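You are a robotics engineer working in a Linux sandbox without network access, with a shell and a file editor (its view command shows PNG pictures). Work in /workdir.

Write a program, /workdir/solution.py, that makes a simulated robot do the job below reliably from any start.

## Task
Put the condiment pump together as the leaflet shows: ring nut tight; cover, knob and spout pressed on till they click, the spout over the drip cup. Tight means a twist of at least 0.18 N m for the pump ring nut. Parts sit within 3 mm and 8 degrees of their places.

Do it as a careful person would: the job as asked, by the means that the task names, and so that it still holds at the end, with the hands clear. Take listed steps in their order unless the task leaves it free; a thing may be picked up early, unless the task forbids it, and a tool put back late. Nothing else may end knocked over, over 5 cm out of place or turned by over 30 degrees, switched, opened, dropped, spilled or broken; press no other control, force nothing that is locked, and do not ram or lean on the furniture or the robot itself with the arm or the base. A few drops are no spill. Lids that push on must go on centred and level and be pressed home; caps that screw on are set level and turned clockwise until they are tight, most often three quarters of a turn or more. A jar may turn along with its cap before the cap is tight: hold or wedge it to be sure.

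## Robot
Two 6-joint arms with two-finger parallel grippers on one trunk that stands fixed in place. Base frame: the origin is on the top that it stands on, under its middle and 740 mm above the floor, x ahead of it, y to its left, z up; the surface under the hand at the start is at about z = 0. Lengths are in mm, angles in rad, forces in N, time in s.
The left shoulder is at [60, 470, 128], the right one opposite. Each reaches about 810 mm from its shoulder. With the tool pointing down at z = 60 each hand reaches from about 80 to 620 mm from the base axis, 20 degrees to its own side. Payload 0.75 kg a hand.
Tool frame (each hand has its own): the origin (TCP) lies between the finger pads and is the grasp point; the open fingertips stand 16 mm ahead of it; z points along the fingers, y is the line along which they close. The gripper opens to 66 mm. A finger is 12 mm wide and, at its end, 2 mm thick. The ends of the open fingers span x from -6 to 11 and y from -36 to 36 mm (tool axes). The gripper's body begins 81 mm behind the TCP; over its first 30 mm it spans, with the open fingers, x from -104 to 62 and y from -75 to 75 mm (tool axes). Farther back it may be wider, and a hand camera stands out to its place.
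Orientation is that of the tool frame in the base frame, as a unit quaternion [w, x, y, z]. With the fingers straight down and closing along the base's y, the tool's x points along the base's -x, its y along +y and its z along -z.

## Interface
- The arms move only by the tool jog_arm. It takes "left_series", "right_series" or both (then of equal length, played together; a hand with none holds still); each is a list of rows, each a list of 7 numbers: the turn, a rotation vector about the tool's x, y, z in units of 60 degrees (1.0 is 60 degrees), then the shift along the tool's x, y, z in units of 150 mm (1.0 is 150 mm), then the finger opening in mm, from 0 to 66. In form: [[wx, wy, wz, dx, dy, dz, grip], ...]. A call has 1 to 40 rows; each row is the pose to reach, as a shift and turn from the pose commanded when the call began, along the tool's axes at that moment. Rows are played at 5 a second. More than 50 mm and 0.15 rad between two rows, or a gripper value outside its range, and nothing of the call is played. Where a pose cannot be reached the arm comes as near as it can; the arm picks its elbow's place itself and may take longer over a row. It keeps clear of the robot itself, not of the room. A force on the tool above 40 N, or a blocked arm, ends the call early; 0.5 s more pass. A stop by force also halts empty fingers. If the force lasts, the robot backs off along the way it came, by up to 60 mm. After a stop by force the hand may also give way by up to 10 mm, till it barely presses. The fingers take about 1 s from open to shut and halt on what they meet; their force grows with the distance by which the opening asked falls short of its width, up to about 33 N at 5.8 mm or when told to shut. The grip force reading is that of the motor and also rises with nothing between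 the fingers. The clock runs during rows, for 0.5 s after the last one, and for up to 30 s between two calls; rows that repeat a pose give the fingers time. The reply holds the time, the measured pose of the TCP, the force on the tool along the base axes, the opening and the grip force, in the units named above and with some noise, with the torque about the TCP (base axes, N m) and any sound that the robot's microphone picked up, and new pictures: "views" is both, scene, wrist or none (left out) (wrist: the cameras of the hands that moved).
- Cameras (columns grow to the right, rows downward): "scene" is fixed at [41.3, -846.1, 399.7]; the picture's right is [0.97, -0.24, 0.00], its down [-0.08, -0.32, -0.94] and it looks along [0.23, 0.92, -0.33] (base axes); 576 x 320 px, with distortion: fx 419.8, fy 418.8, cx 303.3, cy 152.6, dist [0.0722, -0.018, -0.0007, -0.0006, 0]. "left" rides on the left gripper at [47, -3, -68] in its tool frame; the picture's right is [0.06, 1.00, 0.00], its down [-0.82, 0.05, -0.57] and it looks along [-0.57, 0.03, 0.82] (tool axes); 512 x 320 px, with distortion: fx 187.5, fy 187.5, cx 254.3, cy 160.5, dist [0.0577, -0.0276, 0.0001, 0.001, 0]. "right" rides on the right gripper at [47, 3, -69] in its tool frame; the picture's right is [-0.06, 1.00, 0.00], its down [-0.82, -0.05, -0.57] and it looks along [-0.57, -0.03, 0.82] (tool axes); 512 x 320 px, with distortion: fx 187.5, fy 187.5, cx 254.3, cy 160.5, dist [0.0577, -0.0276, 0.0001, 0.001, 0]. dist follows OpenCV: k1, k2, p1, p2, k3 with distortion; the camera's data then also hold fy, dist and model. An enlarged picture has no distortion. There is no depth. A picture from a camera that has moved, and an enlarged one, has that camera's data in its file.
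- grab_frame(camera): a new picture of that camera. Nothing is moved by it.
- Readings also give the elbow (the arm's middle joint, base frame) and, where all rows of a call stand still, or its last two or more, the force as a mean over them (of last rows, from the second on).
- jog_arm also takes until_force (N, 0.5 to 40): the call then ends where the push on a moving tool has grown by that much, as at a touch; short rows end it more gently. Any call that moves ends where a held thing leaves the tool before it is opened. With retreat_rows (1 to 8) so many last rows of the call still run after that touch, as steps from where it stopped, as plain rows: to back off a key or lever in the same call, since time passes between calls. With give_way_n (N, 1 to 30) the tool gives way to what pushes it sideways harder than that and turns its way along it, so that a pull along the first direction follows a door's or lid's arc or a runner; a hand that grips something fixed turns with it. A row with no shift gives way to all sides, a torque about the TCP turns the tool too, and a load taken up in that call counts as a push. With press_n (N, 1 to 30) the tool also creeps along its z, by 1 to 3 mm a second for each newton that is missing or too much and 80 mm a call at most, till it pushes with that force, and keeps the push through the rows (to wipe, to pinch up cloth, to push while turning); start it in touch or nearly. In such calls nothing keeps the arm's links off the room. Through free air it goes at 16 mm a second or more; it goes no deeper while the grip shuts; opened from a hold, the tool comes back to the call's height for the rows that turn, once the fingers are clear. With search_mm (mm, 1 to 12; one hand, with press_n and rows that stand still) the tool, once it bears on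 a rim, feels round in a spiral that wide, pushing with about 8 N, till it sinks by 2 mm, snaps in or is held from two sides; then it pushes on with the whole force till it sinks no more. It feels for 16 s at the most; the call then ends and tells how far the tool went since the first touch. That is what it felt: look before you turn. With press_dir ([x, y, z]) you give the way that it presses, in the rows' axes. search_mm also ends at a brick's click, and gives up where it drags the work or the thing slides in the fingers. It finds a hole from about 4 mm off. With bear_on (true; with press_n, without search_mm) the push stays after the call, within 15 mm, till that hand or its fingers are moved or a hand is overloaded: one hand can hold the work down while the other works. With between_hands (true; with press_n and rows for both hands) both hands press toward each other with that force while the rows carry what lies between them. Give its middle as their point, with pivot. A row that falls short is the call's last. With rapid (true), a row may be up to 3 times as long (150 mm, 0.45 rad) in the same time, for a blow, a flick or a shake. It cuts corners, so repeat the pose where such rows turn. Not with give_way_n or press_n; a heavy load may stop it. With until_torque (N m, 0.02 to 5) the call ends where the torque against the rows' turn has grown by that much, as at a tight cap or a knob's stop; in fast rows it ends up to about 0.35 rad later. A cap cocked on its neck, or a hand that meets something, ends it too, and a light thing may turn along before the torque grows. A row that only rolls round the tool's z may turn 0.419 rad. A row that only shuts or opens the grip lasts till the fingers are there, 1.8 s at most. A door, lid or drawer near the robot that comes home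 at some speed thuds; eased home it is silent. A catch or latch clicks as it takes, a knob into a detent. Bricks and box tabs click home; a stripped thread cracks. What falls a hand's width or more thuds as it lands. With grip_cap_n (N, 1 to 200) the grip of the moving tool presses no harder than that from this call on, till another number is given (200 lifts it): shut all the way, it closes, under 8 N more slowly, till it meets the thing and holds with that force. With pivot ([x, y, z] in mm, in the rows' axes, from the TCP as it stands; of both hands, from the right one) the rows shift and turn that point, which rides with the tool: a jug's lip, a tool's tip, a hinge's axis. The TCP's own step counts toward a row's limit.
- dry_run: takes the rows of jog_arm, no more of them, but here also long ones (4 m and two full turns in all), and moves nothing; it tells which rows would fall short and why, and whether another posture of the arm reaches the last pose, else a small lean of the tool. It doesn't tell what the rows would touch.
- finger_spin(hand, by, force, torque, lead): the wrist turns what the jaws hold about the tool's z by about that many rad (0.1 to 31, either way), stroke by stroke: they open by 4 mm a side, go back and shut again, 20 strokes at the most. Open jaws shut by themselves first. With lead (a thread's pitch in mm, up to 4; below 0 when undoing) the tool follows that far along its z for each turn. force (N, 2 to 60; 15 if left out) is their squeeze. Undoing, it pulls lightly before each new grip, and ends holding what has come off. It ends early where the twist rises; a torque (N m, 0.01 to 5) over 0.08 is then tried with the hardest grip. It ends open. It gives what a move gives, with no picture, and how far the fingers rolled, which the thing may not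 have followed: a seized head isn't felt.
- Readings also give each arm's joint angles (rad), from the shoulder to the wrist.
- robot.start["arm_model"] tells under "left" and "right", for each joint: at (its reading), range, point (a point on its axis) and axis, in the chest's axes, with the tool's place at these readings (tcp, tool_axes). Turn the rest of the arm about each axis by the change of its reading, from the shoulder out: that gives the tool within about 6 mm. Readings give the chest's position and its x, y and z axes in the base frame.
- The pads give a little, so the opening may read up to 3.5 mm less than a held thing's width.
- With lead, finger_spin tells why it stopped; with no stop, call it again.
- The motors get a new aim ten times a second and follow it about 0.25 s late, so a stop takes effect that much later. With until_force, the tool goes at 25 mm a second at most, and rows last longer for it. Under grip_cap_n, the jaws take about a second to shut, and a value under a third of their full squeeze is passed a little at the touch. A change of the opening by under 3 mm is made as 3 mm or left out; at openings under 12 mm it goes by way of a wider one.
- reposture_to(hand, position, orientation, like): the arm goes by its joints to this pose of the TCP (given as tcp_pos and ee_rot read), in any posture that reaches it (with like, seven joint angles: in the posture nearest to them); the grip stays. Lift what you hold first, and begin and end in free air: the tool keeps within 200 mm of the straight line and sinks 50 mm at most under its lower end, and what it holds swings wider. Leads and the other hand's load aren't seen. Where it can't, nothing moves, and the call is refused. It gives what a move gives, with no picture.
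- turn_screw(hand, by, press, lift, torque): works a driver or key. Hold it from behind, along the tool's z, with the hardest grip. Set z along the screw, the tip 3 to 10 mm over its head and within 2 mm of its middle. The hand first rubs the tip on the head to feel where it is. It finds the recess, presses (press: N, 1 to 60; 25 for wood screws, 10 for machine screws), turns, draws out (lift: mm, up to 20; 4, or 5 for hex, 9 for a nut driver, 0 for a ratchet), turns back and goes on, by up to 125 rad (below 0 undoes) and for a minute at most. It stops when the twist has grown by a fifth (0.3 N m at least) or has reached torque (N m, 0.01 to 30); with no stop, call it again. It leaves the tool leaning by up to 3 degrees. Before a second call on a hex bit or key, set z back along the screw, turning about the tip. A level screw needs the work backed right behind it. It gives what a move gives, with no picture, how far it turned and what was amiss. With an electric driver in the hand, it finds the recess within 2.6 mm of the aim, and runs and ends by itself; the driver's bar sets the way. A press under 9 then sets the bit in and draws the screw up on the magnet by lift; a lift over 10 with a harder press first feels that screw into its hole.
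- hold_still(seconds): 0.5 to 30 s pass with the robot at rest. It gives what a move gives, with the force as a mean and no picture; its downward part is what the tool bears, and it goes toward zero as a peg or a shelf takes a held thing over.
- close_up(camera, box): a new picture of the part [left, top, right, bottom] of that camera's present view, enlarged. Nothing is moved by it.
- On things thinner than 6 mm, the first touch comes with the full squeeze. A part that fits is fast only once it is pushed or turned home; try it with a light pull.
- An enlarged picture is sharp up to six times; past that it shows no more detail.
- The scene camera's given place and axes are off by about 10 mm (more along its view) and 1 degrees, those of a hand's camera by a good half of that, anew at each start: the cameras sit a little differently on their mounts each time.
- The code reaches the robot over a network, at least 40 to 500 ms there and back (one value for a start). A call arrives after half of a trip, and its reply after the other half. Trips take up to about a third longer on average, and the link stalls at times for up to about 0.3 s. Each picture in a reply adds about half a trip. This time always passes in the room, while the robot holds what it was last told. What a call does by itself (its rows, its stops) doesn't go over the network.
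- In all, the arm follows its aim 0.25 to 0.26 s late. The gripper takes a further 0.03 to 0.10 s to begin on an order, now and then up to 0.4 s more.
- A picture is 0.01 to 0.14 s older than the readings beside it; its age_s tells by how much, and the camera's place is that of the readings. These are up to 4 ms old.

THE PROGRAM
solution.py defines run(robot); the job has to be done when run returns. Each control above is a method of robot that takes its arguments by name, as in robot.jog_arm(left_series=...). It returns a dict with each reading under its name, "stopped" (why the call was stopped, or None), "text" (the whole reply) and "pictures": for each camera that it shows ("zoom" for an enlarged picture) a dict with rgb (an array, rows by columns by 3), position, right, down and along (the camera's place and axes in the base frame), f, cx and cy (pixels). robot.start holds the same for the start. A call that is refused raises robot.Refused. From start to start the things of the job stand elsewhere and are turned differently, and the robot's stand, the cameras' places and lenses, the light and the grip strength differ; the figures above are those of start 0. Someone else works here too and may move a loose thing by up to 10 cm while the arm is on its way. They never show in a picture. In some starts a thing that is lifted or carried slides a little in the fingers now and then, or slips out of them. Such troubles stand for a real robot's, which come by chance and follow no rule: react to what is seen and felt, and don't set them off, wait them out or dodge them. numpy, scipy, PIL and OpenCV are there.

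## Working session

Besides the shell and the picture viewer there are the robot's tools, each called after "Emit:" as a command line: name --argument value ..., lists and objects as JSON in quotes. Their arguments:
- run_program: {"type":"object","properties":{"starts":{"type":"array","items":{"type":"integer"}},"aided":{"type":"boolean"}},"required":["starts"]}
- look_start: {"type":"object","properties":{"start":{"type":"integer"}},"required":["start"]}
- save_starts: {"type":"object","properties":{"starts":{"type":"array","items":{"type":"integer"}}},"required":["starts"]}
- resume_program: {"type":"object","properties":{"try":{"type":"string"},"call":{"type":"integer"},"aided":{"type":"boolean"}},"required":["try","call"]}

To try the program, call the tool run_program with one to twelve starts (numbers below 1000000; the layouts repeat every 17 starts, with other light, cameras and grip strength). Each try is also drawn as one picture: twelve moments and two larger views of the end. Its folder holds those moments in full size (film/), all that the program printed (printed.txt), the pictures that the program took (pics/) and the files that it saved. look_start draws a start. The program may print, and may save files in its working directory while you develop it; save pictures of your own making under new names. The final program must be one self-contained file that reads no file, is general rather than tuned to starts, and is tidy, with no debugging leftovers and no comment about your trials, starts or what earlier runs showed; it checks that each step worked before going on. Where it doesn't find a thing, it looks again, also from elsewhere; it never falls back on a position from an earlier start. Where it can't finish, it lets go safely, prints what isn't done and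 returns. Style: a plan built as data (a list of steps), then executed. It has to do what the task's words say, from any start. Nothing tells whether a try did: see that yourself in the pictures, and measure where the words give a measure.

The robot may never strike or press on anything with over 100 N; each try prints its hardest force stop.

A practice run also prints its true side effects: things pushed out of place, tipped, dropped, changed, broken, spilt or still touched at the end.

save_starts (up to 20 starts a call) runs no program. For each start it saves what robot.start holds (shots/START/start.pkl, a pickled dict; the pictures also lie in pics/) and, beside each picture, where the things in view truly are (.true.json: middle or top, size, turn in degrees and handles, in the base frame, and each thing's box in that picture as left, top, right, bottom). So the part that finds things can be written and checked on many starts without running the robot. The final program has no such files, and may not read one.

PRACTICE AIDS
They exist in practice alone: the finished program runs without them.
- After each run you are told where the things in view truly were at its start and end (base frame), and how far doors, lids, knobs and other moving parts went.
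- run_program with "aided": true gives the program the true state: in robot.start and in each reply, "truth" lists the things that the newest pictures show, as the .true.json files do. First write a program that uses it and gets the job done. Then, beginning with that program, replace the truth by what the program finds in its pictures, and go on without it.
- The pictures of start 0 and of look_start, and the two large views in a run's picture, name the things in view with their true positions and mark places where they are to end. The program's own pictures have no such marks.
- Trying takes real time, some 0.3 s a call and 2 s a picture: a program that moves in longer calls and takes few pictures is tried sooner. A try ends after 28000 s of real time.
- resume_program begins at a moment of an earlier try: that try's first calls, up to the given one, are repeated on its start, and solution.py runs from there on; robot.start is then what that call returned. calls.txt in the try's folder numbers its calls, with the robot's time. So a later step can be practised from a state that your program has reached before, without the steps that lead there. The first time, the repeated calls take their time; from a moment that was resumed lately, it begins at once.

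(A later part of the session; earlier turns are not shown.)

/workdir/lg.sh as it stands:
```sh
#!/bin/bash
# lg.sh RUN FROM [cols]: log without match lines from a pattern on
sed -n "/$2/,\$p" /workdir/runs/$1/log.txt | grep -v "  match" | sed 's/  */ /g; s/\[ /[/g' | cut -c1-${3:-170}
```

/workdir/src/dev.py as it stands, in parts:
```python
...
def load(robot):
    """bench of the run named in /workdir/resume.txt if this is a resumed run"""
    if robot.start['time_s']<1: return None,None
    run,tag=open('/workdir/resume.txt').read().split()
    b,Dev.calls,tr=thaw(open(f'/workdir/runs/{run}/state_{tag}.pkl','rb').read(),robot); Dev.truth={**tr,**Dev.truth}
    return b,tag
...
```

```bash
cd /workdir && cat src/p6*.py src/dev.py src/x2.py; cat tp.py on.py lay.py
```

```text
# ---------------------------------------------------------------- choosing a grasp, picking up

@dataclass(frozen=True)
class Grip:
    """Where a thing is taken: its width there, the height on its axis, and the spot on the pads."""
    width: float
    height: float
    spot: tuple = (2.5, 0, 10)

    def grasp(self, tilt, roll=0):
        """The tool's pose in the thing's axes; it leans toward x, with the camera underneath."""
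        return pose(Z * self.height) @ DOWN @ turned(Y, -tilt * DEG) @ turned(Z, roll * DEG) @ pose(np.negative(self.spot))


GRIPS = {"cover": Grip(37.8, 24), "barrel": Grip(37, 112.5), "ball": Grip(14, 7, (4, 0, 12.5)),
         "spring": Grip(19.3, 46), "plunger": Grip(12, 70), "nut": Grip(50.5, 14), "collar": Grip(25, 11),
         "knob": Grip(39.8, 19), "cup": Grip(41, 22), "spout": Grip(18.7, 15)}
SPARE = 10
LIFT = 55


@dataclass
class Station:
    """A pose at which a thing is taken or let go, with the height of the way to it from above."""
    pose: np.ndarray
    lift: float
    obstacles: np.ndarray


def ease(bench, arm, thing, station, grasp):
    """How well an arm can come to and leave a station with a grasp; below zero where it can't."""
    tool = station.pose @ grasp
    postures = [arm.joints_for(raised(tool, height)) for height in (0, station.lift)]
    if any(joints is None for joints in postures) or np.abs(postures[0] - postures[1]).max() > 1.2:
        return -1
    slack = min(np.minimum(joints - LIMITS[:, 0], LIMITS[:, 1] - joints).min() for joints in postures)
    gap = GRIPS[thing.name].width + SPARE
    room = bench.hand_room(tool, gap, np.vstack([station.obstacles, moved(station.pose, thing.surface)]))
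    for height in np.arange(12, station.lift + 1, 14):
        if room > 1:
            room = min(room, bench.hand_room(raised(tool, height), gap, station.obstacles) - 1)
    if room < 1 or slack < 0.08:
        return -1
    twisted_wrist = 0.5 * abs(postures[0][3]) + 0.2 * abs(postures[0][5])
    return 3 + min(room, 4) + 8 * min(slack, 0.4) - twisted_wrist


def ways(bench, arm, thing, source, target):
    """All ways for an arm to carry a thing between two stations: (merit, grasp, spin).

    The spin is the turn about its own axis with which a round thing arrives.
    """
    turns = yaws(15)
    for tilt in (10, 20, 30, 40, 50, 60, 70, -25, -35, -45):
        grasps = [turn @ GRIPS[thing.name].grasp(tilt) for turn in turns]
        taking = np.array([ease(bench, arm, thing, source, grasp) for grasp in grasps])
        if taking.max() < 0:
            continue
        leaving = np.array([ease(bench, arm, thing, target, grasp) for grasp in grasps])
        pairs = zip(*[range(len(turns))] * 2) if thing.name in KEYED else [(taking.argmax(), leaving.argmax())]
        for i, j in pairs:
            if min(taking[i], leaving[j]) > 0:
                yield taking[i] + 1.5 * leaving[j] - 0.06 * abs(tilt - 28), grasps[i], turns[j] @ inv(turns[i])


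def best_way(bench, thing, source, target):
    """The best (merit, arm, grasp, spin) for a carry, or None."""
    options = [(merit, arm, grasp, spin) for arm in bench.arms
               for merit, grasp, spin in ways(bench, arm, thing, source, target)]
    return max(options, key=lambda option: option[0], default=None)


HANDLING = spread(0.5, 0.5, 1, 1)


def loosen(thing, covariance):
    """Allow for a thing's having shifted round its grip; a round thing's own spin doesn't count."""
    about = adjoint(pose(Z * GRIPS[thing.name].height))
    kept = np.diag([1, 1, 1, *[thing.name != "ball"] * 2, thing.name in KEYED])
    thing.loosen(about @ kept @ covariance @ kept @ about.T)


def miss(actual, meant):
    """Sideways distance, height and tilt of a pose off another."""
    shift = actual[:3, 3] - meant[:3, 3]
    return norm(shift[:2]), shift[2], norm(twist_of(inv(meant) @ actual)[3:])


def pick_up(bench, arm, thing, grasp):
    grip = GRIPS[thing.name]
    arm.grip(grip.width + SPARE)
    bench.travel(arm, arm.joints_for(raised(thing.pose @ grasp, LIFT)))
    for height in (LIFT, 22, 22, 0, 0, 0, 0):
        aim = raised(thing.pose @ grasp, height)
        aside, above, _ = miss(arm.tool.pose, aim)
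        if max(aside, abs(above)) > 0.8:
            arm.line(aim)
            if not bench.register(arm, bench.photograph(arm, thing.cloud), thing):
                raise Trouble(f"the {thing.name} has moved")
    arm.grip(0)
    if not -5 < arm.gap - grip.width < 2.5:
        raise Trouble(f"the fingers closed to {arm.gap:.0f} mm on the {thing.name}")
    loosen(thing, 4 * HANDLING)
    thing.attach(arm.tool)
    arm.held = thing
    bench.register(arm, bench.photograph(arm, thing.cloud), thing)
    for height in (12, 18, LIFT - 30):
        arm.line(raised(arm.tool.pose, height), free=False)
    loosen(thing, 4 * HANDLING)
    bench.register(arm, bench.photograph(arm, thing.cloud), thing)
# ---- development harness
import pickle, time, os, builtins
np.set_printoptions(suppress=True, precision=2, linewidth=170)
NAMES={'pump jar':'jar','pump barrel':'barrel','valve ball':'ball','pump spring':'spring','pump plunger':'plunger','portion collar':'collar','drip cup':'cup','pump cover':'cover','pump ring nut':'nut','pump knob':'knob','pump spout':'spout','green drying tray':'green tray','blue drying tray':'blue tray'}
class Dev:
    calls=0; truth={}; log=None; n=0; shots=[]; t0=time.time(); bench=None; tag=''
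def note(*a):
    if Dev.log is None: Dev.log=open('log.txt','w')
    print(f'[{Dev.calls}]',*[f'{x:.2f}' if isinstance(x,float) else x for x in a],file=Dev.log,flush=True)
class Spy:
    def __init__(s,robot): s._r=robot; s.start=robot.start; s.Refused=robot.Refused; s._t(robot.start)
    def _t(s,r):
        for t in r.get('truth') or []:
            if t['name'] in NAMES: Dev.truth[NAMES[t['name']]]=dict(t,call=Dev.calls)
    def __getattr__(s,k):
        if k.startswith('_'): raise AttributeError(k)
        def f(**a):
            r=getattr(s._r,k)(**a); Dev.calls+=1; s._t(r)
            if r.get('stopped'): note('STOPPED',k,r['stopped'])
            snd=[l for l in r['text'].split('\n') if 'sound' in l.lower() or 'hear' in l.lower()]
            if snd: note('SOUND',snd)
            return r
        return f
def overlay(picture,sets,name,text=''):
    im=np.ascontiguousarray(np.clip(picture.rgb,0,255).astype(np.uint8)[...,::-1])
    for P,col in sets:
        for u in picture.project(P): cv2.circle(im,(int(u[0]*8),int(u[1]*8)),5,col,-1,cv2.LINE_AA,3)
    cv2.putText(im,text,(3,13),0,.45,(0,255,255),1)
    os.makedirs('ov',exist_ok=True); cv2.imwrite(f'ov/{name}.jpg',im,[1,88])
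_compare=Bench.compare
def compare(self,arm,picture,thing,outline_of=None):
    t=time.time(); found=_compare(self,arm,picture,thing,outline_of); name=getattr(thing,'name','fingers')
    view=inv(arm.camera.pose)@thing.pose; vis=outline_of or partial(self.visible_outline,arm,picture,thing)
    if found is None: note('  match',arm.side[0],name,'hidden'); return None
    v2=view@twisted(found.twist); P=vis(v2)[0]; S=thing.doubt(arm.camera)+spread(.2,.2,.1,.1); Dev.n+=1
    note('  match',Dev.n,arm.side[0],name,'q',float(found.quality),'n',len(P),'tw',found.twist*[1,1,1,57.3,57.3,57.3],'chi',float(np.sqrt(found.twist@inv(S)@found.twist)),'t',time.time()-t)
    overlay(picture,[(moved(view,P[::3]),(0,255,255)),(moved(v2,P),(0,0,255))],f'{Dev.n:04d}_{arm.side[0]}_{name.replace(" ","")}',f'{Dev.n} c{Dev.calls} {arm.side[0]} {name} q{found.quality:.2f}')
    return found
Bench.compare=compare
def off_truth(thing):
    t=Dev.truth.get(thing.name)
    if not t: return 'no truth'
    mid=thing.middle if thing.name not in('cover',) else thing.middle*(0,0,1)
    return f"est-truth {moved(thing.pose,mid)-t['centre']} truth {t['centre']} tilt {t['tilt']} yaw {t['yaw']} est tilt {angle_between(thing.pose[:3,2],Z)/DEG:.1f} yaw {heading(thing.pose[:3,0])/DEG+90:.1f} age {Dev.calls-t['call']}"
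def show_arm(a):
    sd=np.sqrt(np.diag(a.tool.doubt(None)))
    note('arm',a.side,'off',a.linkage.offsets/DEG,'sag',a.linkage.sag/DEG,'mount',a.camera.local[:3,3],'sd',sd[:3],sd[3:]/DEG,'bias',a.friction.estimates[:,0]*1000,'play',a.friction.estimates[:,1])
import io,zlib
class _P(pickle.Pickler):
    def persistent_id(s,o): return 'robot' if isinstance(o,Spy) else None
    def reducer_override(s,o):
        if isinstance(o,Picture): return _pic,({k:v for k,v in o.__dict__.items() if k in('rgb','size','focal','middle','distortion')},)
        if isinstance(o,Solid):
            for k,v in SOLIDS.items():
                for i,x in enumerate(v):
                    if x is o: return _solid,(k,i)
        return NotImplemented
def _solid(k,i): return SOLIDS[k][i]
def _pic(d):
    p=Picture.__new__(Picture); p.__dict__.update(d); p.maps={}; return p
def freeze(o):
    f=io.BytesIO(); _P(f).dump(o); return zlib.compress(f.getvalue(),1)
def thaw(b,robot=None):
    class U(pickle.Unpickler):
        def persistent_load(s,i): return robot
        def find_class(s,m,n): return globals()[n] if n in globals() and not m.startswith(('numpy','scipy','builtins')) else super().find_class(m,n)
    return U(io.BytesIO(zlib.decompress(b))).load()
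def guarded(f):
    def run(robot):
        import traceback
        try: f(Spy(robot))
        except Exception as e:
            note(traceback.format_exc()); print('EXC',repr(e)[:200])
        print('end',Dev.calls,round(time.time()-Dev.t0))
    return run
def wrap(owner,name,after):
    f=owner[name] if isinstance(owner,dict) else getattr(owner,name)
    def g(*a,**k):
        r=f(*a,**k); after(r,*a,**k); return r
    owner.__setitem__(name,g) if isinstance(owner,dict) else setattr(owner,name,g)
def _line(r,arm,tool,*a,**k):
    e=arm.tool.pose[:3,3]-tool[:3,3]; note('line',arm.side[0],'to',tool[:3,3].round(1),'err',e,'rot',twist_of(inv(tool)@arm.tool.pose)[3:]/DEG,'F',np.array(arm.reply[arm.side+'_contact_force']),'gap',arm.gap)
wrap(Arm,'line',_line)
wrap(Arm,'grip',lambda r,arm,o,**k: note('grip',arm.side[0],float(o),'->',arm.gap,arm.reply[arm.side+'_gripper_force']))
wrap(Bench,'travel',lambda r,b,arm,goal: note('travel',arm.side[0],arm.tool.pose[:3,3].round(0),'q',arm.joints,'err',((arm.joints-goal)*1000).round(0)))
wrap(globals(),'examine',lambda r,b,arm,th,fallen: note('EXAMINE',th.name,float(r),th.found,off_truth(th)))
wrap(Arm,'push',lambda r,arm,f,p: note('push',arm.side[0],np.round(f,1),'tcp',arm.tool.pose[:3,3],'F',np.array(arm.reply[arm.side+'_mean force']),'T',np.array(arm.reply[arm.side+'_wrist_torque']),'lag',((arm.commanded-arm.joints)*1000).round(0)))
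def save(b,tag):
    open(f'state_{tag}.pkl','wb').write(freeze((b,Dev.calls,Dev.truth))); note('SAVED',tag,Dev.calls)
def load(robot):
    """bench of the run named in /workdir/resume.txt if this is a resumed run"""
    if robot.start['time_s']<1: return None,None
    run,tag=open('/workdir/resume.txt').read().split()
    b,Dev.calls,tr=thaw(open(f'/workdir/runs/{run}/state_{tag}.pkl','rb').read(),robot); Dev.truth={**tr,**Dev.truth}
    return b,tag
import sys,types
_m=types.ModuleType('soldev'); sys.modules['soldev']=_m
for _k,_v in list(globals().items()):
    if isinstance(_v,(type,types.FunctionType)) and getattr(_v,'__module__',None)==__name__: _v.__module__='soldev'; setattr(_m,_k,_v)
@guarded
def run(robot):
    b,tag=load(robot)
    if b is None:
        b=Bench(robot); survey(b); save(b,'survey')
        for t in b.things.values(): note('FOUND',t.name,off_truth(t))
        for a in b.arms: show_arm(a)
    th,jar=b.things['cover'],b.things['jar']
    m,arm,grasp,spin=best_way(b,th,Station(th.pose,LIFT,b.obstacles(th)),Station(jar.pose@pose(Z*104),30,b.obstacles(th)))
    note('plan',arm.side,grasp.round(2).tolist())
    pick_up(b,arm,th,grasp); save(b,'picked')
    eye=b.other(arm)
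    aim=lambda h: jar.pose@pose(Z*h)@inv(th.local)
    b.travel(arm,arm.joints_for(aim(134)))
    tgt=moved(jar.pose,Z*125)
    b.travel(eye,b.vantage(eye,tgt,outward(eye,tgt),25*DEG,220))
    def look():
        loosen(th,.1*HANDLING)
        for a in (arm,eye):
            p=b.photograph(a,np.vstack([th.cloud,jar.cloud[jar.cloud[:,2]>80]]))
            for t in (jar,th): b.register(a,p,t)
        note('REL',twist_of(inv(jar.pose)@th.pose)*[1,1,1,57.3,57.3,57.3],Dev.truth['cover']['foot_top_z'],Dev.truth['cover']['tilt'])
    look()
    for h in (124,118,118,118,118,118,116,116,116,116):
        arm.line(aim(h)); look()
    save(b,'hover'); show_arm(arm)
    for h in (110,106,104):
        arm.line(aim(h),4,False); look()
    for f in (4,8,12,16,20,24,28):
        t=arm.push(-Z*f,th.centre); look()
        if 'click' in t: note(t); break
    arm.relax(); look()
    arm.grip(50); th.attach(jar); arm.held=None; arm.line(raised(arm.tool.pose,50)); look(); save(b,'cover')
"""offline planner test from truth"""
from on import *
from lay import layout
class R:
    def __init__(s,k): s.start=pickle.load(open(f'/workdir/shots/{k}/start.pkl','rb'))
def setup(k):
    b=Bench(R(k)); T=layout(k); b.surveyed=True
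    for n,t in T.items():
        th=b.things[n]; yaw=(t['yaw']+(90 if 'tray' in n else -90))*DEG; Tm=turned(Z,yaw)
        if n=='spout': Tm=turned(Z,yaw+np.pi)
        mid=np.r_[th.middle[:2],0] if n in('jar','spout') else np.zeros(3)
        Tm[:3,3]=np.r_[t['centre'][:2],max(0,t['foot_top_z'][0]) if n!='ball' else t['centre'][2]-7]-Tm[:3,:3]@mid
        if n=='spout': Tm[2,3]=4
        th.put(None,Tm,EXACT); th.found=True
    return b,T
SEATS=dict(cover=((0,0,104),30),barrel=((0,0,33),130),ball=((0,0,144),25),spring=((0,0,112),60),plunger=((0,0,105),65),nut=((0,0,125),95),collar=((0,0,152),70),knob=((0,0,182),40),cup=((99.8,0,12),40),spout=((44,0,116),40))
if __name__=='__main__':
  for k in map(int,sys.argv[1:]):
    b,T=setup(k); jar=b.things['jar']; s=f'{k:2d}'; t=time.time()
    for n,(seat,lift) in SEATS.items():
        th=b.things[n]; tgt=jar.pose@pose(seat)
        if th.found and not(n=='spout' and T[n]['tilt']>30):
            w=best_way(b,th,Station(th.pose,LIFT,b.obstacles(th)),Station(tgt,lift,b.obstacles(th)))
            s+=f' {n[:3]}:'+(f'{w[1].side[0]}{w[0]:.0f}/{angle_between(w[2][:3,2],-Z)/DEG*-np.sign(w[2][2,0]):.0f}' if w else 'NONE')
        th.put(None,tgt if n not in('ball','spring') else jar.pose@pose(Z*40),EXACT); th.found=True
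    print(s,round(time.time()-t),flush=True)
"""offline access to logged dev runs"""
import os; os.environ['OMP_NUM_THREADS']='1'
import json,glob,mont,sys
exec(open('/workdir/lib.py').read()+'\n'+open('/workdir/src/dev.py').read())
def pic_of(run,call):
    f=glob.glob(f'/workdir/runs/{run}/pics/{call:03d}_*.png')[0]; j=f[:-4]+'.json'
    d=json.load(open(j)); d['rgb']=cv2.imread(f)[...,::-1].copy(); return Picture(d)
def crop(pic,pts,size=300,ptsets=(),m=0.25):
    u=pic.project(pts); c=(u.max(0)+u.min(0))/2; h=(u.max(0)-u.min(0)).max()*(0.5+m); s=size/2/h
    A=np.array([[s,0,size/2-s*c[0]],[0,s,size/2-s*c[1]]])
    im=cv2.warpAffine(pic.rgb[...,::-1].copy(),A,(size,size),flags=cv2.INTER_CUBIC)
    for P,col in ptsets:
        for v in pic.project(P)@A[:,:2].T+A[:,2]: cv2.circle(im,(int(v[0]*8),int(v[1]*8)),6,col,-1,cv2.LINE_AA,3)
    return im
def last_zoom(run,pic):
    fs=sorted(glob.glob(f'/workdir/runs/{run}/pics/*.png')); pos=None; out=None
    for f in fs:
        d=json.load(open(f[:-4]+'.json'))
        if pos is None and abs(d['f']-pic.focal[0])<.01 and abs(d['cx']-pic.middle[0])<.01 and np.array_equal(cv2.imread(f)[...,::-1],pic.rgb): pos=np.array(d['position'])
        if pos is not None and norm(pos-d['position'])<3: out=f
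    return pic_of(run,int(os.path.basename(out)[:3]))
import json,glob,numpy as np
NAMES={'pump jar':'jar','pump barrel':'barrel','valve ball':'ball','pump spring':'spring','pump plunger':'plunger','portion collar':'collar','drip cup':'cup','pump cover':'cover','pump ring nut':'nut','pump knob':'knob','pump spout':'spout','green drying tray':'green tray','blue drying tray':'blue tray'}
def layout(k):
    T={}
    for f in glob.glob(f'/workdir/shots/{k}/pics/*.true.json'):
        for x in json.load(open(f))['things']:
            if x['name'] in NAMES: T[NAMES[x['name']]]=x
    return T
if __name__=='__main__':
  for k in range(17):
    T=layout(k); s=f'{k:2d}'
    for n in('jar','cover','blue tray','ball','green tray','spout'):
        t=T.get(n)
        s+=f" {n[:2]}"+(f"({t['centre'][0]:.0f},{t['centre'][1]:.0f},{t['centre'][2]:.0f}|{t['yaw']:.0f}"+(f"|{t['tilt']}" if t['tilt'] else '')+")" if t else '-')
    print(s,[n for n in NAMES.values() if n not in T])
```

View /workdir/start0/pics/000_scene.png

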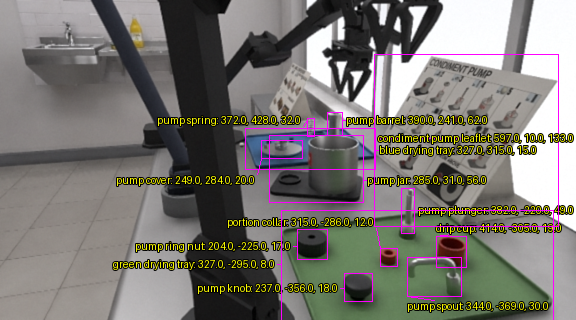

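```bash
cd /workdir && ls v | head -50; python3 -c "
import json
d=json.load(open('shots/0/pics/000_scene.true.json'))
print(d.keys())
for t in d['things']: print(t)
"; ls runs; ls runs/018_start6 | head -20
```

```text
T13.pkl
a.png
b.png
ba.pkl
scenes0.png
scenes1.png
dict_keys(['time_s', 'things'])
{'name': 'pump jar', 'centre': [285.0, 31.0, 56.0], 'size': [130.0, 200.0, 112.0], 'yaw': -115.0, 'tilt': 0, 'foot_top_z': [0.0, 112.0], 'box': [269, 135, 363, 202]}
{'name': 'pump barrel', 'centre': [390.0, 241.0, 62.0], 'size': [37.0, 37.0, 115.0], 'yaw': -124.0, 'tilt': 0, 'foot_top_z': [4.0, 119.0], 'box': [327, 112, 342, 135]}
{'name': 'pump spring', 'centre': [372.0, 428.0, 32.0], 'size': [20.0, 19.0, 55.0], 'yaw': 150.0, 'tilt': 0, 'foot_top_z': [4.0, 59.0], 'box': [307, 118, 314, 136]}
{'name': 'pump plunger', 'centre': [382.0, -220.0, 49.0], 'size': [21.0, 21.0, 90.0], 'yaw': 90.0, 'tilt': 0, 'foot_top_z': [4.0, 94.0], 'box': [401, 188, 414, 233]}
{'name': 'portion collar', 'centre': [315.0, -286.0, 12.0], 'size': [25.0, 25.0, 16.0], 'yaw': 153.0, 'tilt': 0, 'foot_top_z': [4.0, 20.0], 'box': [380, 248, 397, 266]}
{'name': 'drip cup', 'centre': [414.0, -305.0, 19.0], 'size': [41.0, 41.0, 30.0], 'yaw': 70.0, 'tilt': 0, 'foot_top_z': [4.0, 34.0], 'box': [436, 236, 466, 267]}
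{'name': 'pump cover', 'centre': [249.0, 284.0, 20.0], 'size': [116.0, 116.0, 32.0], 'yaw': -107.0, 'tilt': 0, 'foot_top_z': [4.0, 36.0], 'box': [261, 140, 302, 158]}
{'name': 'pump ring nut', 'centre': [204.0, -225.0, 17.0], 'size': [51.0, 51.0, 25.0], 'yaw': 57.0, 'tilt': 0, 'foot_top_z': [4.0, 29.0], 'box': [297, 229, 327, 259]}
{'name': 'pump knob', 'centre': [237.0, -356.0, 18.0], 'size': [40.0, 40.0, 27.0], 'yaw': -2.0, 'tilt': 0, 'foot_top_z': [4.0, 31.0], 'box': [344, 273, 372, 301]}
{'name': 'pump spout', 'centre': [344.0, -369.0, 30.0], 'size': [19.0, 72.0, 58.0], 'yaw': -110.0, 'tilt': 9, 'foot_top_z': [-4.0, 65.0], 'box': [407, 257, 461, 296]}
{'name': 'condiment pump leaflet', 'centre': [597.0, 10.0, 133.0], 'size': [420.0, 193.0, 265.0], 'yaw': -90.0, 'tilt': 0, 'foot_top_z': [0.0, 265.0], 'box': [374, 54, 558, 226]}
{'name': 'green drying tray', 'centre': [327.0, -295.0, 8.0], 'size': [280.0, 330.0, 16.0], 'yaw': -90.0, 'tilt': 0, 'foot_top_z': [0.0, 16.0], 'box': [281, 210, 553, 324]}
{'name': 'blue drying tray', 'centre': [327.0, 315.0, 15.0], 'size': [280.0, 330.0, 30.0], 'yaw': -90.0, 'tilt': 0, 'foot_top_z': [0.0, 30.0], 'box': [245, 128, 375, 169]}
002_start1
003_start10
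004_start0
004_start13
004_start5
004_start9
005_start11
005_start4
005_start5
006_start13
006_start4
006_start5
007_start12
007_start3
008_start3
009_start12
010_start11
011_start0
011_start1
011_start7
012_start0
012_start1
012_start10
012_start12
012_start3
012_start7
012_start8
012_start9
013_start10
013_start7
014_start0
014_start10
015_start0
016_start0
017_start0
018_start0
018_start6
019_start0
020_start3
021_start3
calls.txt
film
film.png
log.txt
ov
pics
printed.txt
solution.py
state_cover.pkl
state_hover.pkl
state_picked.pkl
state_survey.pkl
```

```bash
cd /workdir && cat t10.py; cat src/x3.py; ./lg.sh 018_start6 "plan" 200 | head -90
```

```text
from on import *
from scipy.optimize import differential_evolution as de
L,q,bad,s=pickle.load(open('/tmp/pr.pkl','rb'))
sh=np.array([0,0,127.]); E=np.array([link_poses(x)[2][:3,3] for x in q])
def segd(P,a,b):
    d=(b-a)[:,None]; t=np.clip(((P-a[:,None])*d).sum(-1)/(d*d).sum(-1),0,1); return norm(P-a[:,None]-t[...,None]*d,axis=-1)
A=np.tile(sh,(len(q),1))
def fit(name,f,bounds):
    def cost(p):
        m=f(p); return (1/(1+np.exp(np.clip(np.where(bad,-m,m)/2,-30,30)))).sum()
    r=de(cost,bounds,seed=0,maxiter=40,popsize=12,tol=1e-3); m=f(r.x); print(name,r.x.round(0),'errors',((m<0)!=bad).sum(),'worst bad',np.sort(m[bad])[-4:].round(0),'worst ok',np.sort(m[~bad])[:4].round(0),flush=True)
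H=np.array([moved(t,HAND_SURFACE[::2]) for t in L]); R=norm(H[...,:2],axis=-1); U=segd(H,A,A+E).min(1)
fit('hand/cyl+upper',lambda p:np.minimum(np.hypot(np.maximum(R-p[0],0),np.maximum(H[...,2]-p[1],0)).min(1)-p[2],U-p[3]),[(0,120),(0,200),(0,60),(0,100)])
def caps(p):
    P=L[:,None,:3,3]-np.linspace(p[0],p[1],8)[None,:,None]*L[:,None,:3,2]+p[5]*L[:,None,:3,0]
    return np.minimum(np.hypot(norm(P[...,:2],axis=-1),np.maximum(P[...,2]-p[2],0)).min(1)-p[3],segd(P,A,A+E).min(1)-p[4])
fit('capsule',caps,[(-20,100),(60,220),(0,200),(80,220),(0,160),(-40,40)])
def boxy(p):
    d=np.maximum(np.abs(H[...,:2])-p[:2],0); return np.minimum(np.sqrt((d**2).sum(-1)+np.maximum(H[...,2]-p[2],0)**2).min(1)-p[3],U-p[4])
fit('hand/box',boxy,[(0,120),(0,120),(0,200),(0,60),(0,100)])
@guarded
def run(robot):
    b=Bench(robot); rng=np.random.default_rng(0); out=[]
    def rows(arm,tools):
        return [[*(t[3:]/(60*DEG)).tolist(),*(t[:3]/150).tolist(),66] for t in [twist_of(inv(arm.tool.pose)@T) for T in tools]]
    for arm in b.arms:
        s=np.sign(arm.origin[1,3]); n=0
        while n<500:
            r,a=rng.uniform(100,240),rng.uniform(-.2,1.6)
            p=np.array([60+r*np.cos(a),s*(470-r*np.sin(a)),rng.choice([10,25,70])])
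            T=pose(p,Z*rng.uniform(-np.pi,np.pi))@DOWN@turned(Y,-rng.uniform(-35,45)*DEG); q=arm.joints_for(T)
            if q is None or -q[0]*s>1.33 or abs(q[5])>2.8: continue
            via=np.r_[q[0],-1.4,1.6,q[3:]]
            path=[arm.joints+(via-arm.joints)*k/6 for k in range(1,7)]+[via+(q-via)*k/3 for k in (1,2,3)]
            r=robot.dry_run(**{arm.side+'_series':rows(arm,[arm.tool_at(x) for x in path])}); n+=1
            out.append((arm.side,q,T,r['text'],r['every row is in reach'] if 'every row is in reach' in r else None))
    pickle.dump(out,open('probe.pkl','wb')); note(list(r.keys()))
[127] plan left [[-0.7, -0.71, 0.12, 0.51], [-0.7, 0.71, 0.12, 0.51], [-0.17, 0.0, -0.98, 34.28], [0.0, 0.0, 0.0, 1.0]]
[128] grip l 47.80 -> 48.00 0.10
[130] travel l [223. 272. 90.] q [-0.99 -1.52 2.02 0.16 1.18 -2.31] err [2. -6. 9. -4. -7. 3.]
[131] line l to [224.3 270.5 91.2] err [-0.85 -0.65 -0.33] rot [0.1 0.12 0.21] F [-0.5 2. -2.5] gap 48.00
[133] line l to [223.9 271. 58.7] err [0.64 0.26 0.57] rot [-0.01 -0.04 -0.1 ] F [-2.8 3.3 0.1] gap 48.00
[135] line l to [223.8 270.9 58.7] err [0.92 -0.96 0.19] rot [0.03 0.11 -0.12] F [1.7 -0.9 0.3] gap 48.00
[137] line l to [223.9 270.9 36.7] err [0.44 0.46 1.2 ] rot [-0.14 -0.24 0.27] F [-2. 2.2 0.2] gap 48.00
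[139] line l to [224. 270.9 36.8] err [-1.47 0.56 -1.5 ] rot [-0.12 -0.22 -0.12] F [1.6 0. -1.9] gap 48.00
[141] line l to [224. 270.8 36.8] err [0.38 -1.96 0.39] rot [-0.07 -0.03 0.09] F [1.3 -4.6 -0.7] gap 48.00
[143] line l to [224. 270.8 36.8] err [0.53 -1.22 0.03] rot [0.11 0.1 -0.01] F [1.3 -1.9 0.8] gap 48.00
[145] grip l 0.00 -> 36.20 33.30
[147] line l to [224.4 269.3 48.7] err [-0.16 0.32 -1.5 ] rot [-0.23 -0.26 -0.03] F [0. -0.1 -2.7] gap 36.20
[148] line l to [224.2 269.7 65.2] err [-0.87 0.97 -0.97] rot [-0.12 -0.2 0.17] F [-0.7 2. -3.9] gap 36.20
[149] line l to [223.4 270.6 89.2] err [-0.78 1.05 -1.85] rot [-0.13 -0.18 0.1 ] F [0.7 -0.7 -2.4] gap 36.20
[150] SAVED picked 150
[153] travel l [370. 30. 164.] q [-0.92 -0.77 0.71 -0.11 1.53 0.9 ] err [-1. 6. 11. 6. -5. -3.]
[154] travel r [294. -95. 218.] q [1.02 -1.53 1.78 -0.02 0.54 0.05] err [-1. -0. 8. -2. 2. 3.]
[156] REL [-1.5 -1.31 128.09 -0.89 0.35 -0.14] [127.0, 162.0] 1
[157] line l to [370.1 29. 160. ] err [-0.22 -0.29 0.81] rot [0.07 0.01 0.16] F [-0.5 -0.8 -2.6] gap 36.20
[159] REL [0.44 0.3 123.54 -0.06 -0. -0.15] [124.0, 156.0] 0
[160] line l to [370. 29.1 154.1] err [0.81 -0.24 -2.17] rot [0.12 -0.22 0.1 ] F [7.5 -8.4 0.5] gap 36.20
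[162] REL [-0.27 0.58 114.71 0.03 -0.18 -0.1 ] [115.0, 147.0] 0
[163] line l to [370.2 29. 154.2] err [-0.17 0.39 -2.85] rot [0.21 -0.08 0. ] F [0.7 -1.4 -5.6] gap 36.20
[165] REL [0.04 -0.84 115.82 -0.14 -0.23 -0.06] [116.0, 149.0] 0
[166] line l to [370.2 29. 153.9] err [-0.8 -0.9 0.64] rot [-0.2 0. 0.13] F [6.4 -8.1 -0.4] gap 36.20
[168] REL [1.09 1.09 118.2 0.28 0.13 -0.08] [118.0, 151.0] 0
[169] line l to [370.1 29.1 154.1] err [0.96 1.42 1.06] rot [0.06 0.01 -0.06] F [2.2 -3.5 -1.5] gap 36.20
[171] REL [-1.62 -0.77 119.19 -0.07 0.02 0.1 ] [120.0, 152.0] 0
[172] line l to [370.1 29.1 154. ] err [-0.93 0.18 3.03] rot [0.03 0.07 -0.09] F [-3.8 5.1 -4.6] gap 36.20
[174] REL [0.56 -0.83 121.39 -0.14 -0.02 0.11] [122.0, 154.0] 0
[175] line l to [370.1 29. 151.9] err [-0.47 -0.04 0.55] rot [0.1 0.07 -0.05] F [-3.4 3.8 -5.7] gap 36.20
[177] REL [0.48 -0.47 116.32 -0.09 -0.02 0.05] [117.0, 149.0] 0
[178] line l to [370.2 29. 152. ] err [-0.32 0.12 1.45] rot [-0.02 -0.03 -0.05] F [-2.5 3.6 -5.3] gap 36.20
[180] REL [0.23 -0.15 117.86 0.05 0.02 0.06] [119.0, 151.0] 0
[181] line l to [370.2 29. 151.9] err [-0.6 -0.27 0.59] rot [0.01 -0.1 -0.15] F [-1. 1.6 -4.1] gap 36.20
[183] REL [0.86 0.02 116.17 0.07 -0.12 0.08] [117.0, 149.0] 0
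[184] line l to [370.1 29. 152. ] err [1.32 -0.68 1.44] rot [-0.05 -0.21 0.09] F [0.4 -1.3 -1.7] gap 36.20
[186] REL [-0.74 1.28 117.26 0.2 -0.11 -0.06] [118.0, 150.0] 0
[186] SAVED hover 186
[186] arm left off [0.45 0.15 0.33 -1.09 0.05 -0.74] sag [0. -0.05 -0.12 -0.4 -0.07 0. ] mount [52.51 -3.05 -69.25] sd [0.85 0.96 0.44] [0.11 0.11 0.28] bias [-0.13 -7.86 -9.5 -2.2 0.86 -0.29] play [0
[187] line l to [370.2 29. 146. ] err [1.89 -0.16 0.74] rot [-0.37 -0.02 -0.09] F [5.5 -5.9 0. ] gap 36.20
[189] REL [-1.35 1.36 110.67 0.28 0.21 0.19] [111.0, 144.0] 0
[190] line l to [370.2 28.9 142. ] err [-0.43 -0.77 1.24] rot [-0.19 -0.07 0.01] F [3.2 -4.1 -2. ] gap 36.20
[192] REL [0.57 0.61 106.94 0.19 0.13 0.05] [108.0, 140.0] 0
[193] line l to [370.2 29. 140. ] err [0.1 -0.25 0.71] rot [-0.06 -0.07 0.06] F [0.1 -0.7 -2.8] gap 36.20
[195] REL [0.12 0.22 104.46 0.07 0.03 0.05] [105.0, 138.0] 0
[196] push l [-0. -0. -4.] tcp [370.34 28.85 140.31] F [-1.11 1.51 6.33] T [-0.15 0.25 -0.02] lag [0. 17. 2. 5. 5. 2.]
[198] REL [0. 0.17 104.19 0.07 0.12 0.18] [105.0, 137.0] 0
[199] push l [-0. -0. -8.] tcp [370.27 28.84 140.15] F [-4.11 5.09 8.86] T [-0.26 0.31 0. ] lag [1. 25. 8. 14. 7. 3.]
[201] REL [-0.04 0.16 104.08 0.11 0.16 0.22] [105.0, 137.0] 0
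[202] push l [-0. -0. -12.] tcp [370.06 29.1 139.9 ] F [-1.25 0.64 14.95] T [-0.34 0.21 0.07] lag [4. 32. 16. 14. 7. 2.]
[204] REL [-0.18 -0.12 103.86 0.17 0.3 0.09] [105.0, 137.0] 0
[205] SOUND ['heard: snap']
[205] push l [-0. -0. -16.] tcp [369.72 29.35 138.41] F [2.51 -5.29 18.1 ] T [-0.15 0.32 -0.03] lag [6. 41. 17. 13. 14. 2.]
[207] REL [0.05 -0.34 102.82 0.01 0.14 0.03] [104.0, 136.0] 0
[208] push l [-0. -0. -20.] tcp [369.66 29.23 138.24] F [0.57 -2.75 20.66] T [-0.31 0.18 0.05] lag [5. 49. 26. 18. 16. 5.]
[210] REL [0.12 -0.3 102.83 0.03 0.05 0.1 ] [104.0, 136.0] 0
[211] push l [-0. -0. -24.] tcp [369.76 30.11 133.59] F [7.24 -11.03 29.34] T [0.23 0.91 -0.03] lag [4. 51. 29. 17. 17. 6.]
[213] REL [-0.88 -1.47 98.25 -0.65 0.78 0.21] [104.0, 136.0] 0
[214] push l [-0. -0. -28.] tcp [369.76 30.14 133.52] F [5.39 -8.02 34.57] T [0.39 1.45 -0.14] lag [3. 64. 40. 20. 16. 5.]
[216] REL [-1.15 -1.6 98.19 -0.83 1.22 0.32] [104.0, 136.0] 0
[217] push l [0. 0. 0.] tcp [369.57 30.45 133.96] F [-6.22 8.87 -9.37] T [-0.03 0.04 0.04] lag [1. -4. -14. -4. 4. 3.]
[219] REL [-1.22 -1.91 98.63 -0.75 1.33 0.49] [104.0, 136.0] 0
[220] grip l 50.00 -> 50.40 0.10
[221] line l to [370.4 29.8 186.6] err [0.45 -0.93 4.54] rot [-0.15 -0.29 0.05] F [1.1 -0.2 0.4] gap 50.40
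[223] REL [0.04 -0.53 102.65 -0.05 0.02 0.34] [104.0, 136.0] 0
[223] SAVED cover 223
```

```bash
cd /workdir && grep -rh "out of reach" runs/019_start0/ --include=*.txt | head -3 | cut -c1-900; tail -3 runs/018_start6/calls.txt | cut -c1-300; cat runs/018_start6/printed.txt | tail -20 | cut -c1-600
```

```text
left hand out of reach, approached as far as the arm can: row 1 (row 1: the arm would meet the robot's body; short by 7.0 mm and 0.052 rad)
221 360.2 s jog_arm
222 360.4 s close_up
223 360.6 s close_up
end 223 198
```

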